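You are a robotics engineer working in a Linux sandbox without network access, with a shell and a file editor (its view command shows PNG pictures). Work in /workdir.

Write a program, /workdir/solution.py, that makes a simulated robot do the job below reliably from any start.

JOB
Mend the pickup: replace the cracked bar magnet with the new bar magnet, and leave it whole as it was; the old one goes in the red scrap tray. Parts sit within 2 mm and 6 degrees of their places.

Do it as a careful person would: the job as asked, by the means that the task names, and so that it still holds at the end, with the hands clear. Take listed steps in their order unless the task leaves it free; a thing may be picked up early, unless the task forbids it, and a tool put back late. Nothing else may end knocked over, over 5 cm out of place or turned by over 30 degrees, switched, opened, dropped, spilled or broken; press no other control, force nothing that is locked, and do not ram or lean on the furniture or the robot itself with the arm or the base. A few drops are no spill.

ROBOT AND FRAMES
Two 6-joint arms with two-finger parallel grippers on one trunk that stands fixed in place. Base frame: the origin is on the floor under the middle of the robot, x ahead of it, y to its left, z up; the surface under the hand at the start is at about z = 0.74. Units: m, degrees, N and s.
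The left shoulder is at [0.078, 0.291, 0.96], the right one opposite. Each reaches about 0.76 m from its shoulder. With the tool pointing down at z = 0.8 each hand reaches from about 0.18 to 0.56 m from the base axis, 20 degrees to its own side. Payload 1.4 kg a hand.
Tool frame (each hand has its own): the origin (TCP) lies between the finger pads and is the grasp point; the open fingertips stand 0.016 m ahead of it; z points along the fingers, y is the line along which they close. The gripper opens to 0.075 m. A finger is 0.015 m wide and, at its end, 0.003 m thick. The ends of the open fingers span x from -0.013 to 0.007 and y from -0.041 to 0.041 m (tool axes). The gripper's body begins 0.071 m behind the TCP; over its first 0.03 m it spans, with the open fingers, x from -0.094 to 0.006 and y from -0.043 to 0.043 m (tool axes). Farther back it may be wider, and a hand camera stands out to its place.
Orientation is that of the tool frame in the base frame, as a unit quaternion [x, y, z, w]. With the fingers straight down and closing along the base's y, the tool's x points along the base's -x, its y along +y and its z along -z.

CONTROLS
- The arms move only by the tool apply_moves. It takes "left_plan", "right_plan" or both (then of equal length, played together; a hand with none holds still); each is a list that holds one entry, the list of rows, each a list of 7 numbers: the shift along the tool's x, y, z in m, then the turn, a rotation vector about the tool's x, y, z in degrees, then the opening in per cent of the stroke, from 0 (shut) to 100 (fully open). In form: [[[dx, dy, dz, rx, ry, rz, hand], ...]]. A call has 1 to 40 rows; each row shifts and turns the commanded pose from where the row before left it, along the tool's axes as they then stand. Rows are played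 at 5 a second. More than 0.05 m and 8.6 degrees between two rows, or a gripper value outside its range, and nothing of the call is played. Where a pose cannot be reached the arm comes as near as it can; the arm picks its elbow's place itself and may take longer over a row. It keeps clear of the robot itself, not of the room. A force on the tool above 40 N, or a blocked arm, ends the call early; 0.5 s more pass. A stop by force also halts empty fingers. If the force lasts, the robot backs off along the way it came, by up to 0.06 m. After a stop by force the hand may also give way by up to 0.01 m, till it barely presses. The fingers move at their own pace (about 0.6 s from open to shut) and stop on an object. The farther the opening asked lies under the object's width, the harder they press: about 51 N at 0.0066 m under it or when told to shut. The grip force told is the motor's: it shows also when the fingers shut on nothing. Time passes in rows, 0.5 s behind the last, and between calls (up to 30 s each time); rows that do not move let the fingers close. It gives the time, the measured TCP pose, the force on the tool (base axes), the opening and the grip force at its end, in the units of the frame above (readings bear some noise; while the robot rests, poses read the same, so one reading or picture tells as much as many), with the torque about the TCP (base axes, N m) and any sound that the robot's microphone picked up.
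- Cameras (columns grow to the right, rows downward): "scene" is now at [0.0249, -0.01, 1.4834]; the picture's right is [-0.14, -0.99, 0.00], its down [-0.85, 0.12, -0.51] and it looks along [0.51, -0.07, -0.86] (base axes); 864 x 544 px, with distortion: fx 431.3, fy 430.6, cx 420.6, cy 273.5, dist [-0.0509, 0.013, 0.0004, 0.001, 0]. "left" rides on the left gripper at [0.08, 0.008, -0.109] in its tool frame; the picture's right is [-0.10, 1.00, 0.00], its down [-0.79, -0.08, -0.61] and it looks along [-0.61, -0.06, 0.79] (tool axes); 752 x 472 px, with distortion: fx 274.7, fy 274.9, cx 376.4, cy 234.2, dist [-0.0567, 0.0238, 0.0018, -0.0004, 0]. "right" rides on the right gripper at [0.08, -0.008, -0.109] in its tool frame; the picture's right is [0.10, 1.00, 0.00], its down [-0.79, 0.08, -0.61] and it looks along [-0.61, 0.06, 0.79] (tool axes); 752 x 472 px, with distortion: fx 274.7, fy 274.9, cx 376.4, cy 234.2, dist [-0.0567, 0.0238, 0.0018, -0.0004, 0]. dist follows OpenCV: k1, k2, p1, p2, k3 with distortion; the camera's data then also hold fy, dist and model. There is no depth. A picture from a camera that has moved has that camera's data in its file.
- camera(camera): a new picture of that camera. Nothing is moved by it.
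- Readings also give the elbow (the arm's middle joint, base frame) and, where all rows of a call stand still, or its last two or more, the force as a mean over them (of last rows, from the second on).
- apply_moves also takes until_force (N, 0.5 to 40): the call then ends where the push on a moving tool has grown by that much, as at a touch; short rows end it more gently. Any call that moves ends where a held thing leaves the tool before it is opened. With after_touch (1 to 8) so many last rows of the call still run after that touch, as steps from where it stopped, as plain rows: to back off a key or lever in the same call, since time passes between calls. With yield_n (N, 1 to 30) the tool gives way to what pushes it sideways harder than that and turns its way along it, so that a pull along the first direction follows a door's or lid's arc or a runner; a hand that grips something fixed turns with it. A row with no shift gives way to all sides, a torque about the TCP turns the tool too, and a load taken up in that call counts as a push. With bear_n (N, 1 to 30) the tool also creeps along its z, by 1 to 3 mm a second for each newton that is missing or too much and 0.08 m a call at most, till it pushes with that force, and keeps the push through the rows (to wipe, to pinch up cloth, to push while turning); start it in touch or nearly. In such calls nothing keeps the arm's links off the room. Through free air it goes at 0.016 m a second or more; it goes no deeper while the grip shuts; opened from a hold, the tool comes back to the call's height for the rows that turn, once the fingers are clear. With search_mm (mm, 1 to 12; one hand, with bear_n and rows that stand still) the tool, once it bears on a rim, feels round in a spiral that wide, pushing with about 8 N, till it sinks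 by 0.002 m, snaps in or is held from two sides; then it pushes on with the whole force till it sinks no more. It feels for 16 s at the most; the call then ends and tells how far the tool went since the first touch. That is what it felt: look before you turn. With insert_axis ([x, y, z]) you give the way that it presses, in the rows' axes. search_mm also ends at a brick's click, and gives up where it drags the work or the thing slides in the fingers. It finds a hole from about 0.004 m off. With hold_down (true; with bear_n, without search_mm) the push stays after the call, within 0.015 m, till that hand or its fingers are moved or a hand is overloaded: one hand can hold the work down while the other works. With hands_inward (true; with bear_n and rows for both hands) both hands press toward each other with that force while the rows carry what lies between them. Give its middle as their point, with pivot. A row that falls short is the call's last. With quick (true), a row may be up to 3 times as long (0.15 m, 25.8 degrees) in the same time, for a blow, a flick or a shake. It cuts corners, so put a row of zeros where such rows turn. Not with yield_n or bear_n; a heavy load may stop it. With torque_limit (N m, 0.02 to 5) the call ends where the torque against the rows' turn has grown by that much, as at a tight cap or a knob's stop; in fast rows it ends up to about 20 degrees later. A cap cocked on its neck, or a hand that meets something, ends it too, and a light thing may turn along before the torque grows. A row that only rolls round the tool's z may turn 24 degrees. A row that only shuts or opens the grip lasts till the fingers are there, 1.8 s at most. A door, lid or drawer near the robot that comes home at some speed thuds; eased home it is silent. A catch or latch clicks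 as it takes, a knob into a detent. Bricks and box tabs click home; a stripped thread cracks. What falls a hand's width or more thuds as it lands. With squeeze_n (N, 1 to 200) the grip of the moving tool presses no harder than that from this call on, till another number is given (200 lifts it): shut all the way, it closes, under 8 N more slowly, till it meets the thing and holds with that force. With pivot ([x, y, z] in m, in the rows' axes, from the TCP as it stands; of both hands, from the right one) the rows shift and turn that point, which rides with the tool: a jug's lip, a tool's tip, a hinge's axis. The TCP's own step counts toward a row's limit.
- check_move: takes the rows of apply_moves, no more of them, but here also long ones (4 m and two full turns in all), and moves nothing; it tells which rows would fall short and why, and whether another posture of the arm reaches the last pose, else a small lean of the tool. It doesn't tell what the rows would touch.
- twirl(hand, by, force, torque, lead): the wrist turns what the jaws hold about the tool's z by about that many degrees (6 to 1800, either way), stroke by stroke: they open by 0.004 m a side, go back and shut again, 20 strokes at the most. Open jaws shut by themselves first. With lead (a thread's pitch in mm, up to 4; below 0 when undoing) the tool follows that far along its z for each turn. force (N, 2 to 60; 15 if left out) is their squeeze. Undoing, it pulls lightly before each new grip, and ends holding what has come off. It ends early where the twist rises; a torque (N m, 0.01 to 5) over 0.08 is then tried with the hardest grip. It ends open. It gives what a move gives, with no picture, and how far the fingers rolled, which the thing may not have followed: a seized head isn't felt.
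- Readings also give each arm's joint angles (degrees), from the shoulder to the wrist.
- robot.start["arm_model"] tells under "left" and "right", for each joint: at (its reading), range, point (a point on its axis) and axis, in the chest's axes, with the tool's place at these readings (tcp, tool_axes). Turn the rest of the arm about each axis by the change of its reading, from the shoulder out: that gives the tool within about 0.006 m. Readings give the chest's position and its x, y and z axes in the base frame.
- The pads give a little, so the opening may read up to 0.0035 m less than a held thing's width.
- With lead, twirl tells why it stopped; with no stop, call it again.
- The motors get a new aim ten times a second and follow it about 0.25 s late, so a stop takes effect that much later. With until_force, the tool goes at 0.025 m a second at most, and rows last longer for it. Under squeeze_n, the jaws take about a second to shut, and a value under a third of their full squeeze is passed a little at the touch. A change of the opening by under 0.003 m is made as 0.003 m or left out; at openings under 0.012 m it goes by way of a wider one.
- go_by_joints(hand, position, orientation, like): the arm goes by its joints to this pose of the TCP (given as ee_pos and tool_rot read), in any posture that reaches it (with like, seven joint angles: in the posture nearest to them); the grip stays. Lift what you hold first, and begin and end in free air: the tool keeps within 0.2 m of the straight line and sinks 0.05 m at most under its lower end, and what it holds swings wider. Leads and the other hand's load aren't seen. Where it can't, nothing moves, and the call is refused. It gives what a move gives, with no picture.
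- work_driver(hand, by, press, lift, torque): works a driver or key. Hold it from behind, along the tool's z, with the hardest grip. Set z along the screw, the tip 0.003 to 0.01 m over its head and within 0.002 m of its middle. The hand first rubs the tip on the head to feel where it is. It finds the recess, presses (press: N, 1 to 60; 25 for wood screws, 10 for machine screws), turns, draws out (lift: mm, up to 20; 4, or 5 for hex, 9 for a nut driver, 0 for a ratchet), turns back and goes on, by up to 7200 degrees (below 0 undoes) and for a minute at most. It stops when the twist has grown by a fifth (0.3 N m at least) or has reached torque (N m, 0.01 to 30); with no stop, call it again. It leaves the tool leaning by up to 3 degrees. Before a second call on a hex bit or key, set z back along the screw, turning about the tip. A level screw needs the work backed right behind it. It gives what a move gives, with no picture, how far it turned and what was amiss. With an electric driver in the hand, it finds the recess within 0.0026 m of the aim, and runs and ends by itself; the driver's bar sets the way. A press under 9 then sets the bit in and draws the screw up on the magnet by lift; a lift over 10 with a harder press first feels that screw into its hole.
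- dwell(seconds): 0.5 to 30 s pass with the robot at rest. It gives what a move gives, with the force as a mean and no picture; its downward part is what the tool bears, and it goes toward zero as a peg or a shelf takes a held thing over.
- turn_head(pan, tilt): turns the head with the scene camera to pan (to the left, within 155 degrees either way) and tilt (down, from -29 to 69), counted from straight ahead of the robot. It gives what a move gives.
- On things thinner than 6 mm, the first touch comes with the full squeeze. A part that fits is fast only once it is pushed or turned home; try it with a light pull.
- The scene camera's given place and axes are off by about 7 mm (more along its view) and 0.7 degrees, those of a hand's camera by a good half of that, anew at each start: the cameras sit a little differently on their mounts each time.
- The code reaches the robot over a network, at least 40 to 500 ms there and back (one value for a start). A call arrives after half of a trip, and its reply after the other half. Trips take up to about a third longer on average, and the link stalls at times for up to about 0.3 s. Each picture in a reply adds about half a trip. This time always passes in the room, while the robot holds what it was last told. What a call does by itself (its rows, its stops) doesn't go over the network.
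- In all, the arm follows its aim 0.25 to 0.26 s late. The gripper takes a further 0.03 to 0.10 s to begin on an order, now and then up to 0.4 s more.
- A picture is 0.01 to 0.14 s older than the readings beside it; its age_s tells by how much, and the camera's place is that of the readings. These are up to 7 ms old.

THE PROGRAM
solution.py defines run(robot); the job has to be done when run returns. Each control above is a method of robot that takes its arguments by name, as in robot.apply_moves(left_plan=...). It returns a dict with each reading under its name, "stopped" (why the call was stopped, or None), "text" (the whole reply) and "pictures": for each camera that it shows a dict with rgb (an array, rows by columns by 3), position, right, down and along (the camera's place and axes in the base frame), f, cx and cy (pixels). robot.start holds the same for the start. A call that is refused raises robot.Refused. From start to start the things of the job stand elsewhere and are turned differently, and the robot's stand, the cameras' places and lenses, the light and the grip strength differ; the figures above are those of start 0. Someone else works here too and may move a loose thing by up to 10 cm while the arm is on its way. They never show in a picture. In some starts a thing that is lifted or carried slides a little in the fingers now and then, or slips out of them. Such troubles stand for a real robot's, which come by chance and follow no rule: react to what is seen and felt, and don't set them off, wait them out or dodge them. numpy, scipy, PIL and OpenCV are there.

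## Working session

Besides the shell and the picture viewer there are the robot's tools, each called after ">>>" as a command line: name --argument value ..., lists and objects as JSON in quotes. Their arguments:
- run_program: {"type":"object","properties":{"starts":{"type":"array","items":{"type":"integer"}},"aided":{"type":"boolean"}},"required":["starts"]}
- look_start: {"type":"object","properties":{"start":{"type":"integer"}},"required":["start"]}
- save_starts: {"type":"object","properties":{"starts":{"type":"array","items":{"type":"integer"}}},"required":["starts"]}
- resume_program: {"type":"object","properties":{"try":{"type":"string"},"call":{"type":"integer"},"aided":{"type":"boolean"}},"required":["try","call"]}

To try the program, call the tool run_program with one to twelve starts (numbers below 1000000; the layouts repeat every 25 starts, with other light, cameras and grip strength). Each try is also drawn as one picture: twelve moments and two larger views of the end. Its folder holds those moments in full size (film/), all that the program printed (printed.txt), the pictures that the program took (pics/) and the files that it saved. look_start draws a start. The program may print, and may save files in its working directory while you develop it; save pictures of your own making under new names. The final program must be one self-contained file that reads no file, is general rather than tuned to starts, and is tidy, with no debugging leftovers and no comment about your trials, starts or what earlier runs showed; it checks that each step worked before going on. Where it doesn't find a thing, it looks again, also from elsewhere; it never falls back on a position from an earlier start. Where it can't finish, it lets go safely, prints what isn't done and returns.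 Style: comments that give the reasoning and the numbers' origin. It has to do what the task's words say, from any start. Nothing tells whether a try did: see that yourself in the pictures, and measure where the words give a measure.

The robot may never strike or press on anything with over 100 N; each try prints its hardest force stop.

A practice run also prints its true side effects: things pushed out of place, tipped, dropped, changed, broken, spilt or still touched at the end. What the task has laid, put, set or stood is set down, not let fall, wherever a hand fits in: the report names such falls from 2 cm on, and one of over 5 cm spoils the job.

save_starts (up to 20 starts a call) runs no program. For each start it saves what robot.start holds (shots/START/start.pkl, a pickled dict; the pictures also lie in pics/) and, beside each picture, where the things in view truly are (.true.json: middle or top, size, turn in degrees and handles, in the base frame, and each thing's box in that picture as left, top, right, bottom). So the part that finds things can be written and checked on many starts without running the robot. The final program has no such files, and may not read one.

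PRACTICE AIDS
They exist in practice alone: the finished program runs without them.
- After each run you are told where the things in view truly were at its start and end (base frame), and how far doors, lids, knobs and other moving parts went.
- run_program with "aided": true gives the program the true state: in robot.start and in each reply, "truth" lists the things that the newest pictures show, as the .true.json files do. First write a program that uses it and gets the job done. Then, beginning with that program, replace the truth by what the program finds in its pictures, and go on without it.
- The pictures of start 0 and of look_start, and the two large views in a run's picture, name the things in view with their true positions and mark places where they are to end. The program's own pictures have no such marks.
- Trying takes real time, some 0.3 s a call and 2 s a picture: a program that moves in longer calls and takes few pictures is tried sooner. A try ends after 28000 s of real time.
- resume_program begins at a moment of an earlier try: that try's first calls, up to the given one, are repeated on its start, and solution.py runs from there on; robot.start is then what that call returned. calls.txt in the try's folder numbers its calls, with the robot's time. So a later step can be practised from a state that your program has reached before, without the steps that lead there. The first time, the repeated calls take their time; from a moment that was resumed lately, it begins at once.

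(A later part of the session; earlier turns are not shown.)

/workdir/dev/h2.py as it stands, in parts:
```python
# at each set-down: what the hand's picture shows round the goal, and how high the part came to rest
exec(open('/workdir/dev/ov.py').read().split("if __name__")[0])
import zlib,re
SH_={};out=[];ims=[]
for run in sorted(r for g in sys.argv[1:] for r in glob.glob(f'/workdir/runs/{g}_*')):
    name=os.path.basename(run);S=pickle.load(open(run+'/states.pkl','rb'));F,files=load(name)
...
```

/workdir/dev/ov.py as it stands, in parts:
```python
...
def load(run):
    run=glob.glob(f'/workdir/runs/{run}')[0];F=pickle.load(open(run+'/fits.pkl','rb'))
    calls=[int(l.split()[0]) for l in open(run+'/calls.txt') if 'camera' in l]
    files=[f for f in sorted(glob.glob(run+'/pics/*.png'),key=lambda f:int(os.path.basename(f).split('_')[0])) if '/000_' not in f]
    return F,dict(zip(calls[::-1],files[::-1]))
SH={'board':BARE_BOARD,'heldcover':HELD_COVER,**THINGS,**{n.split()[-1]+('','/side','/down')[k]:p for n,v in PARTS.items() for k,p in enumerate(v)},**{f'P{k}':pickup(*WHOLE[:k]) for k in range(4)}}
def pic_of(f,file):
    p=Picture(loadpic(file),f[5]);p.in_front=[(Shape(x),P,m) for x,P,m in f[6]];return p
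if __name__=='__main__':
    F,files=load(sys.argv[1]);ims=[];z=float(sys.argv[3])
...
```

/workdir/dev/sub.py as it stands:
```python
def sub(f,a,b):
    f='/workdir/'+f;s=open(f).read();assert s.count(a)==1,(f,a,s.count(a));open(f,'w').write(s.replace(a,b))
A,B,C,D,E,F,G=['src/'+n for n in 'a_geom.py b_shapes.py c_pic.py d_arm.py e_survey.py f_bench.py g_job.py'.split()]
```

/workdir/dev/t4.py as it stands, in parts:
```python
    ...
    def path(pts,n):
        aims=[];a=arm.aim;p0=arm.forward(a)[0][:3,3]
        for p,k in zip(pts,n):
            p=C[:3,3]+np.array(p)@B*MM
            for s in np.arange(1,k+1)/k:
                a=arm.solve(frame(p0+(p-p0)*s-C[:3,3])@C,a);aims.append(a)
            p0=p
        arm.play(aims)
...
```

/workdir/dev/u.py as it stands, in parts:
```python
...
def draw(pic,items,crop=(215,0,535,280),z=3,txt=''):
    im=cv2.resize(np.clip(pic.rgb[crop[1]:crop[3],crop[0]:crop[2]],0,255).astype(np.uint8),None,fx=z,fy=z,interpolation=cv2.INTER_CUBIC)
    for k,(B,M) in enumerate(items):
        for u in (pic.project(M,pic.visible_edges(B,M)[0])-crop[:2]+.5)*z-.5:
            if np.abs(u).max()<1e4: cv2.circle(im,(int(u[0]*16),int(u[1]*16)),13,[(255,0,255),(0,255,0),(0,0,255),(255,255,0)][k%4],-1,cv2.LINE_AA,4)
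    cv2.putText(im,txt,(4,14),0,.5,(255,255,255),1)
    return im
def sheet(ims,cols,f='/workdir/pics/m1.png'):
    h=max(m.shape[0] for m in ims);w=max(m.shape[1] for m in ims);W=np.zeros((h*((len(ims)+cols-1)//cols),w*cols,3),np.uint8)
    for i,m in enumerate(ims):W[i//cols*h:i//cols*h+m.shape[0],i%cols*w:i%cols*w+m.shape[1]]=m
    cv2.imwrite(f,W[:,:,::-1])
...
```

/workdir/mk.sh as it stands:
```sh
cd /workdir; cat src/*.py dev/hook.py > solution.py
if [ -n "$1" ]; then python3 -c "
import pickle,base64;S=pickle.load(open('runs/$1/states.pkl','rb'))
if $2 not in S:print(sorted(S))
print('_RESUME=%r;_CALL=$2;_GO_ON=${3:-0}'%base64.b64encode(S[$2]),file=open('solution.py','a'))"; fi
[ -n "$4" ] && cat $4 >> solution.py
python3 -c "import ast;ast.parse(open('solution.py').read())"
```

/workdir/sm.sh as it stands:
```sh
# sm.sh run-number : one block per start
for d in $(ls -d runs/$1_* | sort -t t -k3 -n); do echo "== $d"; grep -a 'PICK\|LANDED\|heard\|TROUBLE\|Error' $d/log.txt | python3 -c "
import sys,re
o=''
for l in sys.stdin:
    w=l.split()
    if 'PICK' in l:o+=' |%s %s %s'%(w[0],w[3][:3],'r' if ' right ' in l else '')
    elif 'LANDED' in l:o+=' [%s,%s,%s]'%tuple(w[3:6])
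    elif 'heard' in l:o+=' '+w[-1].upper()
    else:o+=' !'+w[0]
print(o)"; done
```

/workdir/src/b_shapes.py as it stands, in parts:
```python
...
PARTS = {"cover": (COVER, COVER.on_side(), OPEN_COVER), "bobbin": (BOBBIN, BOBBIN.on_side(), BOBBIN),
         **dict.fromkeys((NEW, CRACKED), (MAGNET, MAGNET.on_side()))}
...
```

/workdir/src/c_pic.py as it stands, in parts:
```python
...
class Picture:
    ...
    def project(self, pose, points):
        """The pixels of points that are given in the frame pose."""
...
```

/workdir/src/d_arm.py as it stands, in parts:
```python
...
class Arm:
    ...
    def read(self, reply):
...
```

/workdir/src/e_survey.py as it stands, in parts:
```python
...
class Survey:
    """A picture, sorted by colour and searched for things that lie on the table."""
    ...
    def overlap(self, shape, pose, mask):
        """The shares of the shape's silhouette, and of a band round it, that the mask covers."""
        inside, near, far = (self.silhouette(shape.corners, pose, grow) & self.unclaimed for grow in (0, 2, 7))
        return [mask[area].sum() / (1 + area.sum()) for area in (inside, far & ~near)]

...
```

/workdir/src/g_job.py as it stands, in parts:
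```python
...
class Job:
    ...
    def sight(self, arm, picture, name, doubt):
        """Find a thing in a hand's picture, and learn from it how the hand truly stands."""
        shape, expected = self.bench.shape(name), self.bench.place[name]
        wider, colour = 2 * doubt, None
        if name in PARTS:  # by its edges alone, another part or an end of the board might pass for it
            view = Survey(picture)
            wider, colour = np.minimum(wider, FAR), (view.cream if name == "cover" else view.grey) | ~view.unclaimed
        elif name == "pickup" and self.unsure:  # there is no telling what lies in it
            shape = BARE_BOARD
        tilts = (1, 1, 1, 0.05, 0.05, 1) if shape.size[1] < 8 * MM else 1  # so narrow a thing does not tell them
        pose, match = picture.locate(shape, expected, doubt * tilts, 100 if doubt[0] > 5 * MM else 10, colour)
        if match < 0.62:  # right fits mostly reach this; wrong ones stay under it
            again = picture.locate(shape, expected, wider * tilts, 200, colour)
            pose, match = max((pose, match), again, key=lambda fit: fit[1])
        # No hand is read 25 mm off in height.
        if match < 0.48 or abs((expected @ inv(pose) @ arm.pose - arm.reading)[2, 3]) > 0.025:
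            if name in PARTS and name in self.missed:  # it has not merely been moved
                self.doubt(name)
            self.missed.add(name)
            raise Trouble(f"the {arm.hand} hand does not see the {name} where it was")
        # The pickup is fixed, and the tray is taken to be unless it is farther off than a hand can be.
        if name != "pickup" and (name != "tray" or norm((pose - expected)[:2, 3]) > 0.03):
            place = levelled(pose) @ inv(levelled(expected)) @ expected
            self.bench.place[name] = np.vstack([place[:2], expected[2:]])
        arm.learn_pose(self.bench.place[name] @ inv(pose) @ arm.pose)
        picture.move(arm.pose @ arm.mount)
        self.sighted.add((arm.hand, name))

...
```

>>> run_program --starts '[112,113,114,115,116,117,118,119,120,121,122,123]'

```text
start 112: the program ran to its end; ended at 565 s after 290 calls; force stops 0; side effects: none; picture: runs/056_start112/film.png
truly, at the start (base frame, m): new bar magnet middle [0.384, -0.119, 0.743], turned -163.0 degrees; wound bobbin middle [0.495, 0.13, 0.782], turned -90.0 degrees; pickup cover middle [0.495, 0.13, 0.779], turned -90.0 degrees; red scrap tray top [0.505, -0.16, 0.744], turned -90.0 degrees; magnet rest middle [0.425, -0.04, 0.744], turned -90.0 degrees; red scrap tray middle [0.505, -0.16, 0.752], turned -90.0 degrees
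truly, at the end (base frame, m): wound bobbin middle [0.495, 0.13, 0.782], turned -90.0 degrees; pickup cover middle [0.495, 0.13, 0.779], turned -90.0 degrees; cracked bar magnet middle [0.507, -0.16, 0.747], turned 0.0 degrees; red scrap tray top [0.505, -0.161, 0.744], turned -90.0 degrees; red scrap tray middle [0.505, -0.161, 0.752], turned -90.0 degrees; magnet rest middle [0.425, -0.04, 0.744], turned -90.0 degrees
28 the left arm stopped: stopped   held thing left the
130 the right hand does not see th 
Done: the new magnet is in the pickup, and the cracked one is in the scrap tray.

start 113: the program ran to its end; ended at 485 s after 263 calls; force stops 0; side effects: none; picture: runs/056_start113/film.png
truly, at the start (base frame, m): new bar magnet middle [0.458, 0.241, 0.743], turned -157.0 degrees; wound bobbin middle [0.545, 0.18, 0.782], turned -90.0 degrees; pickup cover middle [0.545, 0.18, 0.779], turned -90.0 degrees; red scrap tray top [0.555, -0.11, 0.744], turned -90.0 degrees; magnet rest middle [0.475, 0.01, 0.744], turned -90.0 degrees; red scrap tray middle [0.555, -0.11, 0.752], turned -90.0 degrees; pickup leaflet middle [0.716, 0.339, 0.873], turned -87.0 degrees
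truly, at the end (base frame, m): wound bobbin middle [0.545, 0.18, 0.782], turned -90.0 degrees; pickup cover middle [0.545, 0.18, 0.779], turned -90.0 degrees; cracked bar magnet middle [0.556, -0.109, 0.747], turned 1.0 degrees; red scrap tray top [0.555, -0.111, 0.744], turned -90.0 degrees
Done: the new magnet is in the pickup, and the cracked one is in the scrap tray.

start 114: the program ran to its end; ended at 489 s after 248 calls; force stops 0; side effects: none; picture: runs/056_start114/film.png
truly, at the start (base frame, m): new bar magnet middle [0.417, 0.087, 0.743], turned -116.0 degrees; wound bobbin middle [0.545, 0.23, 0.782], turned -90.0 degrees; pickup cover middle [0.545, 0.23, 0.779], turned -90.0 degrees; red scrap tray top [0.555, -0.06, 0.744], turned -90.0 degrees; magnet rest middle [0.475, 0.06, 0.744], turned -90.0 degrees; red scrap tray middle [0.555, -0.06, 0.752], turned -90.0 degrees; pickup leaflet middle [0.702, 0.362, 0.873], turned -86.0 degrees
truly, at the end (base frame, m): wound bobbin middle [0.544, 0.23, 0.782], turned -90.0 degrees; pickup cover middle [0.545, 0.23, 0.779], turned -90.0 degrees; cracked bar magnet middle [0.556, -0.059, 0.747], turned 0.0 degrees; red scrap tray top [0.555, -0.06, 0.744], turned -90.0 degrees
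Done: the new magnet is in the pickup, and the cracked one is in the scrap tray.

start 115: the program ran to its end; ended at 463 s after 262 calls; force stops 0; side effects: none; picture: runs/056_start115/film.png
truly, at the start (base frame, m): new bar magnet middle [0.464, 0.058, 0.743], turned -39.0 degrees; wound bobbin middle [0.545, 0.13, 0.782], turned -90.0 degrees; pickup cover middle [0.545, 0.13, 0.779], turned -90.0 degrees; red scrap tray top [0.555, -0.16, 0.744], turned -90.0 degrees; magnet rest middle [0.475, -0.04, 0.744], turned -90.0 degrees; red scrap tray middle [0.555, -0.16, 0.752], turned -90.0 degrees
truly, at the end (base frame, m): wound bobbin middle [0.546, 0.13, 0.782], turned -90.0 degrees; pickup cover middle [0.545, 0.13, 0.779], turned -90.0 degrees; cracked bar magnet middle [0.559, -0.159, 0.747], turned 0.0 degrees; red scrap tray top [0.555, -0.16, 0.744], turned -90.0 degrees
Done: the new magnet is in the pickup, and the cracked one is in the scrap tray.

start 116: the program ran to its end; ended at 376 s after 206 calls; force stops 0; side effects: none; picture: runs/056_start116/film.png
truly, at the start (base frame, m): new bar magnet middle [0.346, 0.155, 0.743], turned -98.0 degrees; wound bobbin middle [0.495, 0.18, 0.782], turned -90.0 degrees; pickup cover middle [0.495, 0.18, 0.779], turned -90.0 degrees; red scrap tray top [0.505, -0.11, 0.744], turned -90.0 degrees; magnet rest middle [0.425, 0.01, 0.744], turned -90.0 degrees; red scrap tray middle [0.505, -0.11, 0.752], turned -90.0 degrees; pickup leaflet middle [0.649, 0.246, 0.873], turned -92.0 degrees
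truly, at the end (base frame, m): wound bobbin middle [0.495, 0.18, 0.782], turned -90.0 degrees; pickup cover middle [0.495, 0.18, 0.779], turned -89.0 degrees; cracked bar magnet middle [0.505, -0.113, 0.747], turned -45.0 degrees; red scrap tray top [0.506, -0.11, 0.744], turned -90.0 degrees; red scrap tray middle [0.506, -0.11, 0.752], turned -90.0 degrees
Done: the new magnet is in the pickup, and the cracked one is in the scrap tray.

start 117: the program ran to its end; ended at 601 s after 294 calls; force stops 0; side effects: none; picture: runs/056_start117/film.png
truly, at the start (base frame, m): new bar magnet middle [0.569, 0.017, 0.743], turned 85.0 degrees; wound bobbin middle [0.495, 0.18, 0.782], turned -90.0 degrees; pickup cover middle [0.495, 0.18, 0.779], turned -90.0 degrees; red scrap tray top [0.505, -0.11, 0.744], turned -90.0 degrees; magnet rest middle [0.425, 0.01, 0.744], turned -90.0 degrees; red scrap tray middle [0.505, -0.11, 0.752], turned -90.0 degrees; pickup leaflet middle [0.673, 0.283, 0.873], turned -90.0 degrees
truly, at the end (base frame, m): wound bobbin middle [0.494, 0.18, 0.782], turned -90.0 degrees; pickup cover middle [0.495, 0.18, 0.779], turned -90.0 degrees; cracked bar magnet middle [0.512, -0.105, 0.747], turned 1.0 degrees; red scrap tray top [0.505, -0.11, 0.744], turned -90.0 degrees
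Done: the new magnet is in the pickup, and the cracked one is in the scrap tray.

start 118: the program ran to its end; ended at 488 s after 262 calls; force stops 0; side effects: none; picture: runs/056_start118/film.png
truly, at the start (base frame, m): new bar magnet middle [0.503, 0.016, 0.743], turned -116.0 degrees; wound bobbin middle [0.495, 0.13, 0.782], turned -90.0 degrees; pickup cover middle [0.495, 0.13, 0.779], turned -90.0 degrees; red scrap tray top [0.505, -0.16, 0.744], turned -90.0 degrees; magnet rest middle [0.425, -0.04, 0.744], turned -90.0 degrees; red scrap tray middle [0.505, -0.16, 0.752], turned -90.0 degrees; pickup leaflet middle [0.69, 0.246, 0.873], turned -90.0 degrees
truly, at the end (base frame, m): wound bobbin middle [0.494, 0.131, 0.782], turned -90.0 degrees; pickup cover middle [0.495, 0.13, 0.779], turned -90.0 degrees; cracked bar magnet middle [0.509, -0.158, 0.747], turned -180.0 degrees; red scrap tray top [0.505, -0.16, 0.744], turned -90.0 degrees; red scrap tray middle [0.505, -0.16, 0.752], turned -90.0 degrees
Done: the new magnet is in the pickup, and the cracked one is in the scrap tray.

start 119: the program ran to its end; ended at 438 s after 214 calls; force stops 0; side effects: none; picture: runs/056_start119/film.png
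truly, at the start (base frame, m): new bar magnet middle [0.37, -0.021, 0.743], turned -43.0 degrees; wound bobbin middle [0.495, 0.03, 0.782], turned -90.0 degrees; pickup cover middle [0.495, 0.03, 0.779], turned -90.0 degrees; red scrap tray top [0.463, -0.232, 0.744], turned -4.0 degrees; magnet rest middle [0.425, -0.14, 0.744], turned -90.0 degrees; red scrap tray middle [0.463, -0.232, 0.752], turned -4.0 degrees; pickup leaflet middle [0.641, 0.129, 0.873], turned -89.0 degrees
truly, at the end (base frame, m): wound bobbin middle [0.495, 0.031, 0.782], turned -90.0 degrees; pickup cover middle [0.495, 0.03, 0.779], turned -89.0 degrees; cracked bar magnet middle [0.461, -0.229, 0.747], turned 131.0 degrees; red scrap tray top [0.462, -0.233, 0.744], turned -4.0 degrees; red scrap tray middle [0.462, -0.233, 0.752], turned -4.0 degrees; magnet rest middle [0.425, -0.14, 0.744], turned -90.0 degrees
95 the left hand does not see the 
Done: the new magnet is in the pickup, and the cracked one is in the scrap tray.

start 120: the program ran to its end; ended at 1095 s after 392 calls; force stops 0; side effects: none; picture: runs/056_start120/film.png
truly, at the start (base frame, m): new bar magnet middle [0.377, 0.033, 0.743], turned 156.0 degrees; wound bobbin middle [0.495, 0.08, 0.782], turned -90.0 degrees; pickup cover middle [0.495, 0.08, 0.779], turned -90.0 degrees; red scrap tray top [0.505, -0.21, 0.744], turned -90.0 degrees; magnet rest middle [0.425, -0.09, 0.744], turned -90.0 degrees; pickup leaflet middle [0.651, 0.171, 0.873], turned -93.0 degrees; red scrap tray middle [0.505, -0.21, 0.752], turned -90.0 degrees
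truly, at the end (base frame, m): wound bobbin middle [0.495, 0.08, 0.782], turned -90.0 degrees; pickup cover middle [0.495, 0.08, 0.779], turned -90.0 degrees; cracked bar magnet middle [0.508, -0.208, 0.747], turned 0.0 degrees; red scrap tray top [0.505, -0.21, 0.744], turned -90.0 degrees; red scrap tray middle [0.505, -0.21, 0.752], turned -90.0 degrees; magnet rest middle [0.425, -0.09, 0.744], turned -90.0 degrees
128 the left hand does not see the 
138 the left hand does not see the 
151 the left hand does not see the 
166 the left hand does not see the 
179 the left hand does not see the 
192 the left hand does not see the 
205 the left hand does not see the 
220 the left hand does not see the 
235 the left hand does not see the 
Done: the new magnet is in the pickup, and the cracked one is in the scrap tray.

start 121: the program ran to its end; ended at 482 s after 255 calls; force stops 0; side effects: none; picture: runs/056_start121/film.png
truly, at the start (base frame, m): new bar magnet middle [0.467, 0.058, 0.743], turned -72.0 degrees; wound bobbin middle [0.545, 0.08, 0.782], turned -90.0 degrees; pickup cover middle [0.545, 0.08, 0.779], turned -90.0 degrees; red scrap tray top [0.498, -0.187, 0.744], turned 0.0 degrees; magnet rest middle [0.475, -0.09, 0.744], turned -90.0 degrees; red scrap tray middle [0.498, -0.187, 0.752], turned 0.0 degrees
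truly, at the end (base frame, m): wound bobbin middle [0.545, 0.08, 0.782], turned -91.0 degrees; pickup cover middle [0.545, 0.08, 0.779], turned -89.0 degrees; cracked bar magnet middle [0.498, -0.186, 0.747], turned 0.0 degrees; red scrap tray top [0.498, -0.187, 0.744], turned 0.0 degrees; red scrap tray middle [0.498, -0.187, 0.752], turned 0.0 degrees; magnet rest middle [0.475, -0.09, 0.744], turned -90.0 degrees
7 there is no clear way for the  
Done: the new magnet is in the pickup, and the cracked one is in the scrap tray.

start 122: the program ran to its end; ended at 590 s after 291 calls; force stops 0; side effects: none; picture: runs/056_start122/film.png
truly, at the start (base frame, m): new bar magnet middle [0.555, -0.051, 0.743], turned -109.0 degrees; wound bobbin middle [0.545, 0.08, 0.782], turned -90.0 degrees; pickup cover middle [0.545, 0.08, 0.779], turned -90.0 degrees; red scrap tray top [0.486, -0.184, 0.744], turned -10.0 degrees; magnet rest middle [0.475, -0.09, 0.744], turned -90.0 degrees; red scrap tray middle [0.486, -0.184, 0.752], turned -10.0 degrees
truly, at the end (base frame, m): wound bobbin middle [0.545, 0.081, 0.782], turned -90.0 degrees; pickup cover middle [0.545, 0.08, 0.779], turned -90.0 degrees; cracked bar magnet middle [0.486, -0.182, 0.747], turned 80.0 degrees; red scrap tray top [0.486, -0.184, 0.744], turned -10.0 degrees; red scrap tray middle [0.486, -0.184, 0.752], turned -10.0 degrees; magnet rest middle [0.475, -0.09, 0.744], turned -90.0 degrees
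Done: the new magnet is in the pickup, and the cracked one is in the scrap tray.

start 123: the program ran to its end; ended at 579 s after 267 calls; force stops 0; side effects: none; picture: runs/056_start123/film.png
truly, at the start (base frame, m): new bar magnet middle [0.511, -0.033, 0.743], turned 159.0 degrees; wound bobbin middle [0.545, 0.08, 0.782], turned -90.0 degrees; pickup cover middle [0.545, 0.08, 0.779], turned -90.0 degrees; red scrap tray top [0.48, -0.187, 0.744], turned 176.0 degrees; magnet rest middle [0.475, -0.09, 0.744], turned -90.0 degrees; red scrap tray middle [0.48, -0.187, 0.752], turned 176.0 degrees; pickup leaflet middle [0.709, 0.151, 0.873], turned -96.0 degrees
truly, at the end (base frame, m): wound bobbin middle [0.545, 0.081, 0.782], turned -90.0 degrees; pickup cover middle [0.545, 0.08, 0.779], turned -90.0 degrees; cracked bar magnet middle [0.48, -0.186, 0.747], turned -4.0 degrees; red scrap tray top [0.48, -0.187, 0.744], turned 176.0 degrees; red scrap tray middle [0.48, -0.187, 0.752], turned 176.0 degrees; magnet rest middle [0.475, -0.09, 0.744], turned -90.0 degrees
Done: the new magnet is in the pickup, and the cracked one is in the scrap tray.
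```

```bash
cd /workdir; sh sm.sh 056 | paste - - | sed 's/== runs.056_start//' | cut -c1-260; grep -av 'nudge\|move \|grip ' runs/056_start120/log.txt | awk '$1>=122 && $1<=170' | sed 's/\.0 / /g;s/  */ /g' | cut -c1-190; echo; grep -av 'nudge\|move \|grip ' runs/056_start119/log.txt | awk '$1>=88 && $1<=105' | sed 's/\.0 / /g;s/  */ /g' | cut -c1-190; echo;  grep -av 'nudge\|move \|grip ' runs/056_start121/log.txt | awk '$1<=14' | sed 's/\.0 / /g;s/  */ /g' | cut -c1-230
```

```text
112	 |4 cov  POP !28 |37 bob  |66 cra  |94 cra r |125 new r !130 |135 new r |165 new  [-0.2,-0.1,0.1] |202 bob  [0.0,-0.4,-0.2] |241 cov  [-0.3,-0.2,0.7] SNAP
113	 |4 cov  POP |36 bob  |66 cra  |90 cra r |121 new  [-0.4,-0.5,1.2] |155 bob  [-0.6,-0.2,0.1] |191 cov  [-0.3,1.7,19.2] [0.3,-0.2,1.0] SNAP
114	 |4 cov  POP |36 bob  |64 cra  |89 cra r |126 new  [0.4,0.7,0.4] |168 bob  [-0.3,-0.4,-0.1] |204 cov  [0.2,-0.5,1.3] SNAP
115	 |4 cov  POP |39 bob  |64 cra  |88 cra r |120 new  [-0.0,-0.2,-0.1] |165 bob  [0.8,-0.0,-1.2] |206 cov  [-0.1,-0.1,1.1] SNAP
116	 |4 cov  POP |34 bob  |63 cra  |93 new  [0.4,0.6,0.5] |128 bob  [0.3,-0.4,0.0] |163 cov  [-0.2,-0.2,0.8] SNAP
117	 |4 cov  POP |36 bob  |64 cra  |95 cra r |125 new r |152 new  [-0.3,-2.1,2.3] [-0.2,-0.3,0.1] |211 bob  [0.8,-0.5,-0.6] |249 cov  [-0.2,-0.1,0.6] SNAP
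118	 |4 cov  POP |34 bob  |62 cra  |88 cra r |120 new r |147 new  [-0.3,0.5,-0.4] |185 bob  [-0.1,0.1,-0.2] |219 cov  [-0.2,-0.5,0.9] SNAP
119	 |4 cov  POP |34 bob  |60 cra r |91 new  !95 |100 new  [-0.8,0.2,0.0] |134 bob  [0.1,0.7,0.4] |168 cov  [0.6,0.3,0.2] SNAP
120	 |4 cov  POP |36 bob  |63 cra  |89 cra r |120 new  !128 |133 new  !138 |146 new  !151 |159 new  !166 |174 new  !179 |187 new  !192 |200 new  !205 |213 new  !220 |228 new  !235 |243 new  [1.6,3.4,5.2] [-1.2,0.6,0.4] |300 bob  [-0.7,-0.1,0.1] |336 cov  [-0.2
121	 |4 cov  !7 |10 cov  POP |38 bob  |69 cra  |96 cra r |130 new  [-0.8,0.5,0.3] |168 bob  [-0.4,0.8,0.3] |205 cov  [0.4,-0.0,0.2] SNAP
122	 |4 cov  POP |34 bob  |66 cra  |93 cra r |132 new r |159 new  [-0.2,-0.7,0.4] |199 bob  [0.4,0.5,-0.3] |246 cov  [0.3,0.2,0.6] SNAP
123	 |4 cov  POP |34 bob  |65 cra  |96 cra r |127 new  [0.0,0.4,0.4] |174 bob  [0.7,0.6,-1.1] |221 cov  [0.7,0.1,-0.3] SNAP
122 294 travel left err 7.9 -5.2 -3.2 4.1 -0.8 3.3
124 301 see magnet 0.59 -3.6 2.7 -1.3 0 0 0.1
124 301 see magnet 0.59 -3.6 2.7 -1.3 0 0 0.1
128 309 TROUBLE the left hand does not see the new magnet where it was
128 309 steer 0.6 -1.1 h23 y-0.2 m0.47 tilt 0.7 0.6 elbow 91
130 314 travel left err 7.9 -5.2 -2.5 4.1 -0.8 3.3
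133 323 ODD 
133 323 SURVEY body 0 0 0; pickup 503 70 -89; leaflet 578 166 -93; tray 519 -226 -89; rest 434 -103 -90; new magnet 383 21 -24; bobbin 484 222 -89; cover 409 200 -90; sill 501 69 -90
133 323 TRANSFER new magnet -> pickup
133 323 PICK new magnet left lean 15 ends False off 0 way 0 at 383 21.4 740 0 0 -23.7
134 335 travel left err 7.9 -5.2 -2.5 4.1 -0.8 3.3
136 342 see magnet 0.50 -3.8 3 -0.5 -0 0 -0.3
136 342 see magnet 0.50 -3.8 3 -0.5 0 0 -0.2
138 346 TROUBLE the left hand does not see the new magnet where it was
138 346 steer m0.48 tilt -0.7 -3 elbow 96
140 352 travel left err 7.9 -5.2 -2 4.1 -0.8 3.3
143 360 ODD 
143 360 SURVEY body 0 0 0; pickup 503 70 -89; leaflet 578 166 -93; tray 519 -226 -89; rest 434 -103 -90; new magnet 383 21 -24; bobbin 484 222 -89; cover 409 200 -90; sill 501 69 -90
143 360 INSPECT new magnet 383 21.4 740 0 0 -23.7
143 360 travel left err 7.9 -5.2 -2 4.1 -0.8 3.3
146 380 see board 0.82 -0.9 -4.7 -4.2 -0.8 0 0.2
146 380 in seat new magnet -0.13
146 380 MADE OUT new magnet merit 0.78 way 0 385.5 21.7 740 0 0 -23.1 
146 380 TRANSFER new magnet -> pickup
146 380 PICK new magnet left lean 20 ends False off 0 way 0 at 385.5 21.7 740 0 0 -23.1
147 392 travel left err 10.9 -5.6 0.5 4.1 -1.7 3.1
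149 398 see magnet 0.51 -1.9 5.8 4.4 0 0 -1.0
149 398 see magnet 0.51 -1.9 5.8 4.4 0 -0 -1.0
151 403 TROUBLE the left hand does not see the new magnet where it was
151 403 steer m0.43 tilt -2.6 -7.3 elbow 101
153 408 travel left err 10.9 -5.6 -3.9 4.1 -1.7 3.1
156 417 ODD 
156 417 SURVEY body 0 0 0; pickup 503 70 -89; leaflet 578 166 -93; tray 519 -226 -89; rest 434 -103 -90; new magnet 383 21 -24; bobbin 484 222 -89; cover 409 200 -90; sill 501 69 -90
156 417 INSPECT new magnet 383 21.4 740 0 0 -23.7
156 417 travel left err 10.9 -5.6 -3.9 4.1 -1.7 3.1
159 436 see board 0.83 -0.1 0 -4.2 0.1 -0.1 0.1
159 436 in seat new magnet -0.13
159 436 MADE OUT new magnet merit 0.82 way 0 385.5 21.8 740 0 0 -23.3 
159 436 TRANSFER new magnet -> pickup
159 436 PICK new magnet left lean 10 ends False off 0 way 0 at 385.5 21.8 740 0 0 -23.3
160 447 travel left err 11 -5.7 0.4 4.2 -1.6 3.0
162 454 see magnet 0.56 -2.1 5.2 3.3 0 0 -0.4
162 454 see magnet 0.56 -2.1 5.2 3.4 0 0 -0.3
166 461 TROUBLE the left hand does not see the new magnet where it was
166 461 steer 0 1.3 h23 y0.3 m0.47 tilt 0.7 0.9 elbow 91
168 467 travel left err 11 -5.7 -3.4 4.2 -1.6 3.0

 91 192 see magnet 0.87 2.1 0.3 0.5 -0 0 0.2
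 91 192 TRANSFER new magnet -> pickup
 91 192 PICK new magnet left lean 15 ends False off 0 way 0 at 371.5 -30.9 740 0 0 -42.5
 92 196 travel right err 5.5 -15 -5.3 0.6 1.6 -1.6
 93 202 travel left err 2.8 -7 1.9 -0.1 -0.9 -0.3
 95 209 see magnet 0.00 36.7 17.1 19.3 -0 -0 1.7
 95 209 see magnet 0.00 36.4 17.1 19.5 0 0.1 1.5
 95 209 TROUBLE the left hand does not see the new magnet where it was
 97 213 travel left err 2.8 -7 1.9 -0.1 -0.9 -0.3
100 222 ODD 
100 222 SURVEY body 0 0 0; pickup 497 21 -90; leaflet 568 118 -88; tray 466 -243 177; rest 428 -150 -90; new magnet 379 47 -41; bobbin 468 258 -90; cover 411 158 -90; sill 489 23 -90
100 222 TRANSFER new magnet -> pickup
100 222 PICK new magnet left lean 20 ends False off 0 way 0 at 379.5 46.8 740 0 0 -41.2
101 232 travel left err 2.8 -7 1.9 -0.1 -0.9 -0.3
103 238 see magnet 0.77 -2.9 2 4.8 -0 0 0.2

 0 0 see fingers 0.92 2.3 2.7 -2.9 0.1 -0 -0.2
 0 0 see fingers 0.91 -5.3 -0.9 4.8 0.1 0.1 0.1
 4 10 ODD 
 4 10 SURVEY body 0 0 0; pickup 528 73 -90; leaflet 645 189 -91; tray 481 -191 180; rest 458 -95 -89; new magnet 450 51 -72; cracked magnet 528 73 -90; bobbin 528 73 -90; cover 528 73 -90; sill 517 78 -91
 4 10 see P3 0.84 0.3 20.2 4.4 2.2 -1.9 -0.3
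 4 10 see P3 0.83 30.2 25.8 -12.1 -0 -1.7 -2.3
 4 10 TRANSFER cover -> table
 4 10 PICK cover left lean 15 ends False off 0 way 0 at 527.7 73.2 768 0 0 -90.0
 5 21 travel left err -9.8 -10.5 8.3 1.9 2.2 0.3
 7 28 see P3 0.77 5.5 4.8 6 -1.3 0.4 0.2
 7 28 travel left err -17.2 -3.9 0.5 1.5 0.9 0.1
 7 28 TROUBLE there is no clear way for the left hand
 7 28 travel left err -17.2 -3.9 0.5 1.5 0.9 0.1
 10 36 ODD 
 10 36 SURVEY body 0 0 0; pickup 528 73 -90; leaflet 645 189 -91; tray 481 -191 180; rest 458 -95 -89; new magnet 450 51 -72; cracked magnet 528 73 -90; bobbin 528 73 -90; cover 528 73 -90; sill 517 78 -91
 10 36 TRANSFER cover -> table
 10 36 PICK cover left lean 25 ends False off 0 way 0 at 527.7 73.2 768 0 0 -90.0
 11 44 travel left err -17.2 -3.9 0.5 1.5 0.9 0.1
 13 51 see P3 0.83 -0.4 -0.2 1.7 -0.1 0.1 0.0
```

```bash
cd /workdir; python3 dev/ov.py 056_start120 4 3 124:310,130,450,290 128:310,130,450,290 136:310,130,450,290 149:310,130,450,290
```

```text
(no output)
```

View /workdir/pics/m1.png

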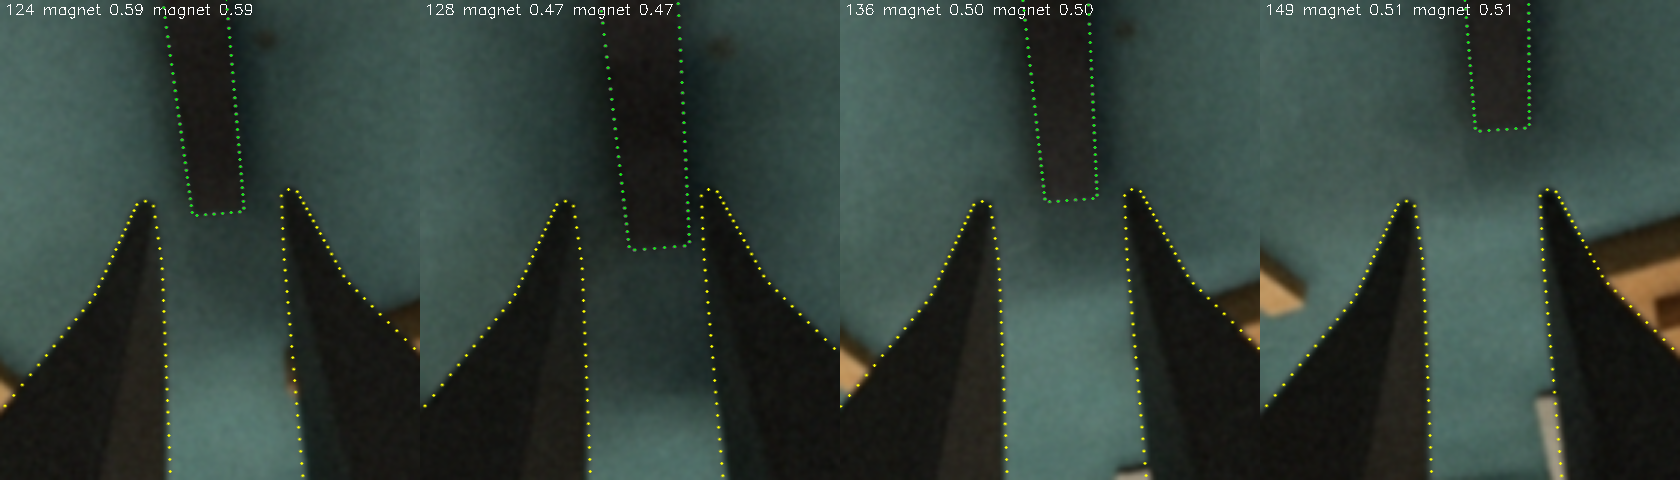

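```bash
cd /workdir; cat > dev/h3.py <<'E'
# low-scoring fits of loose parts
exec(open('/workdir/dev/ov.py').read().split("if __name__")[0])
import re
out=[];ims=[]
for run in sorted(r for g in sys.argv[1:] for r in glob.glob(f'/workdir/runs/{g}_*')):
    name=os.path.basename(run);F,files=load(name)
    L=open(run+'/log.txt',errors='ignore').read()
    by={}
    for f in F:
        if f[0] and 'scene' not in f[0]:by.setdefault(f[0],[]).append(f)
    for key,fs in by.items():
        k=int(key.split('_')[0])
        if len(fs)!=2 or fs[0][1]!=fs[1][1] or fs[0][1] not in('magnet','bobbin','cover') or np.abs(fs[0][2]-fs[1][2]).max()>1e-9 or abs(fs[0][2][2,3]-.742)>.003 or k not in files:continue
        if len(fs[0][6])>1:continue
        f=max(fs,key=lambda f:f[4]);p=pic_of(f,files[k]);V=Survey(p);sh=SH[f[1]]
        if f[4]>.6:continue
        ins,aro=V.overlap(sh,f[3],V.solid)
        out.append((f[4],name[2:].replace('_start','/'),k,f[1],ins,aro))
        u,v=p.project(f[3],np.zeros((1,3)))[0].astype(int).clip([100,100],[650,370])
        ims.append(draw(p,[(sh,f[3])],(u-100,v-100,u+100,v+100),1,'%s %d %.2f'%(out[-1][1],k,f[4])))
o=np.argsort([x[0] for x in out])
print(' | '.join('%.2f %s %d %s %.2f %.2f'%out[i] for i in o))
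sheet([ims[i] for i in o[:45]],9)
E
python3 dev/h3.py 052 054 056 2>&1
```

```text
0.00 6/112 130 magnet 0.00 0.00 | 0.00 6/119 95 magnet 0.00 0.00 | 0.43 6/120 151 magnet 0.83 0.00 | 0.46 6/120 235 magnet 0.83 0.00 | 0.46 6/120 179 magnet 0.84 0.00 | 0.46 6/120 205 magnet 0.85 0.00 | 0.46 6/120 192 magnet 0.83 0.00 | 0.46 6/120 220 magnet 0.82 0.00 | 0.47 6/120 128 magnet 0.84 0.00 | 0.47 6/120 166 magnet 0.83 0.00 | 0.48 6/120 138 magnet 0.83 0.00 | 0.48 6/120 233 magnet 0.83 0.00 | 0.49 6/120 126 magnet 0.86 0.00 | 0.50 6/120 136 magnet 0.82 0.00 | 0.50 6/120 246 magnet 0.82 0.00 | 0.51 6/120 149 magnet 0.82 0.00 | 0.51 6/120 190 magnet 0.82 0.00 | 0.52 6/120 203 magnet 0.82 0.00 | 0.52 6/120 177 magnet 0.81 0.00 | 0.52 6/120 252 magnet 0.83 0.00 | 0.52 6/120 218 magnet 0.84 0.00 | 0.52 6/120 164 magnet 0.83 0.00 | 0.52 6/120 250 magnet 0.84 0.00 | 0.53 6/120 248 magnet 0.83 0.00 | 0.53 6/122 170 magnet 0.87 0.00 | 0.54 6/120 216 magnet 0.83 0.00 | 0.55 6/120 309 bobbin 0.92 0.00 | 0.56 6/122 168 magnet 0.87 0.00 | 0.56 6/120 162 magnet 0.84 0.00 | 0.56 6/120 307 bobbin 0.92 0.00 | 0.59 6/120 231 magnet 0.81 0.00 | 0.59 6/120 124 magnet 0.80 0.00 | 0.60 6/120 305 bobbin 0.93 0.00
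```

View /workdir/pics/m1.png

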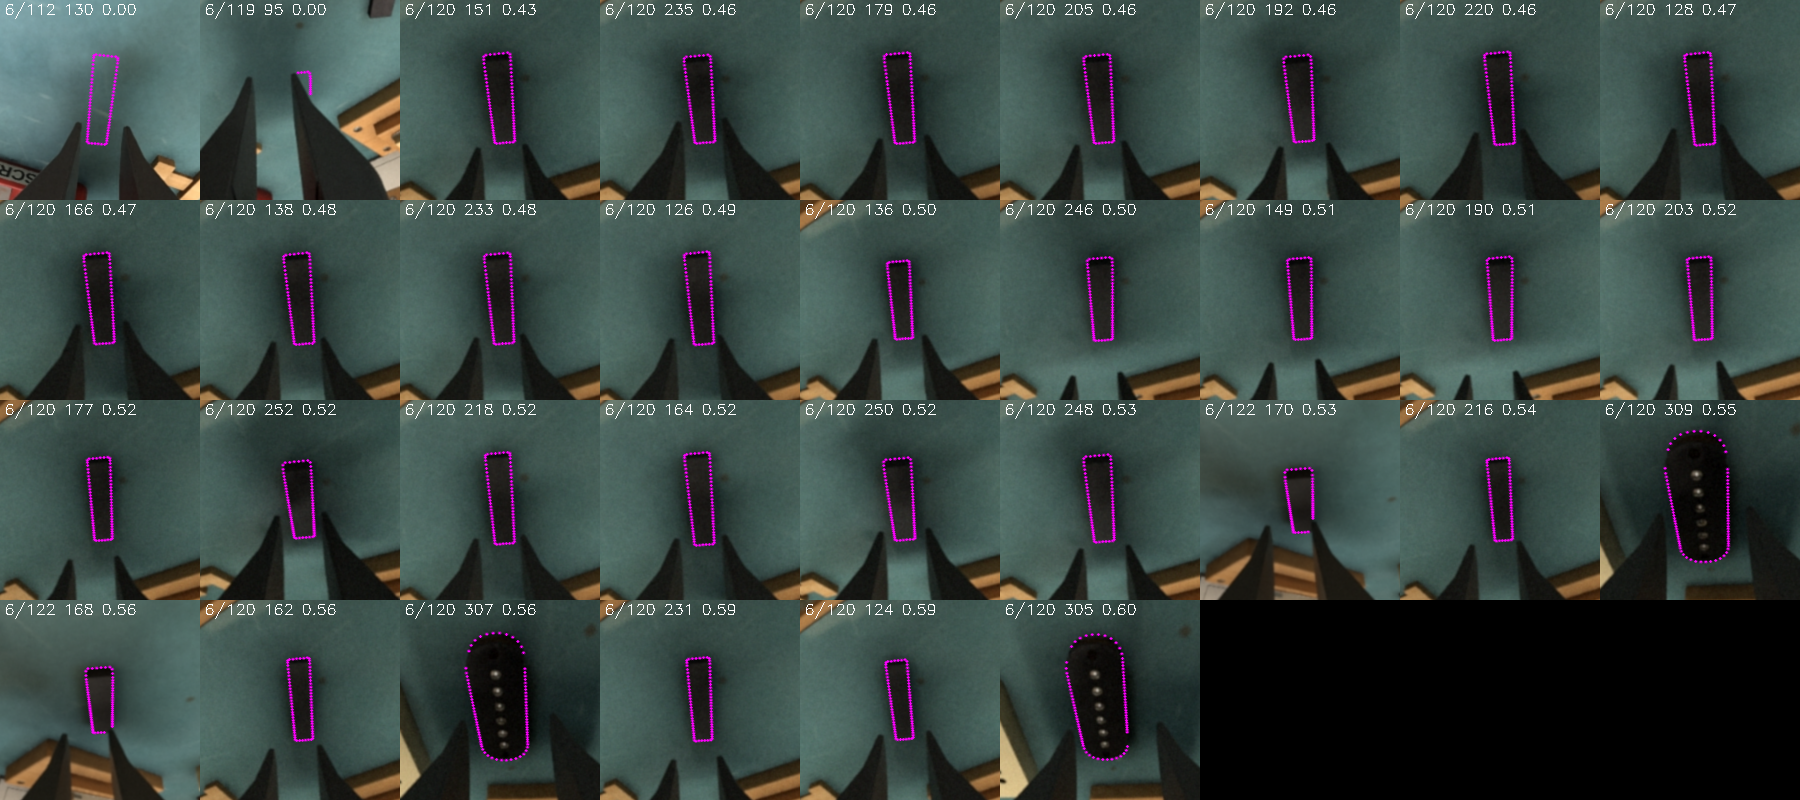

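```bash
cd /workdir; cat > /tmp/e5.py <<'E'
exec(open('/workdir/dev/sub.py').read())
sub(G,'''        # No hand is read 25 mm off in height.
''','''        if name in PARTS:  # in the hand's shadow its edges are faint, but it still stands out by its colour
            inside, around = view.overlap(shape, pose, view.solid & colour)
            match = max(match, inside - 2 * around - 0.25)
        # No hand is read 25 mm off in height.
''')
E
python3 /tmp/e5.py; sh mk.sh
```

```text
(no output)
```

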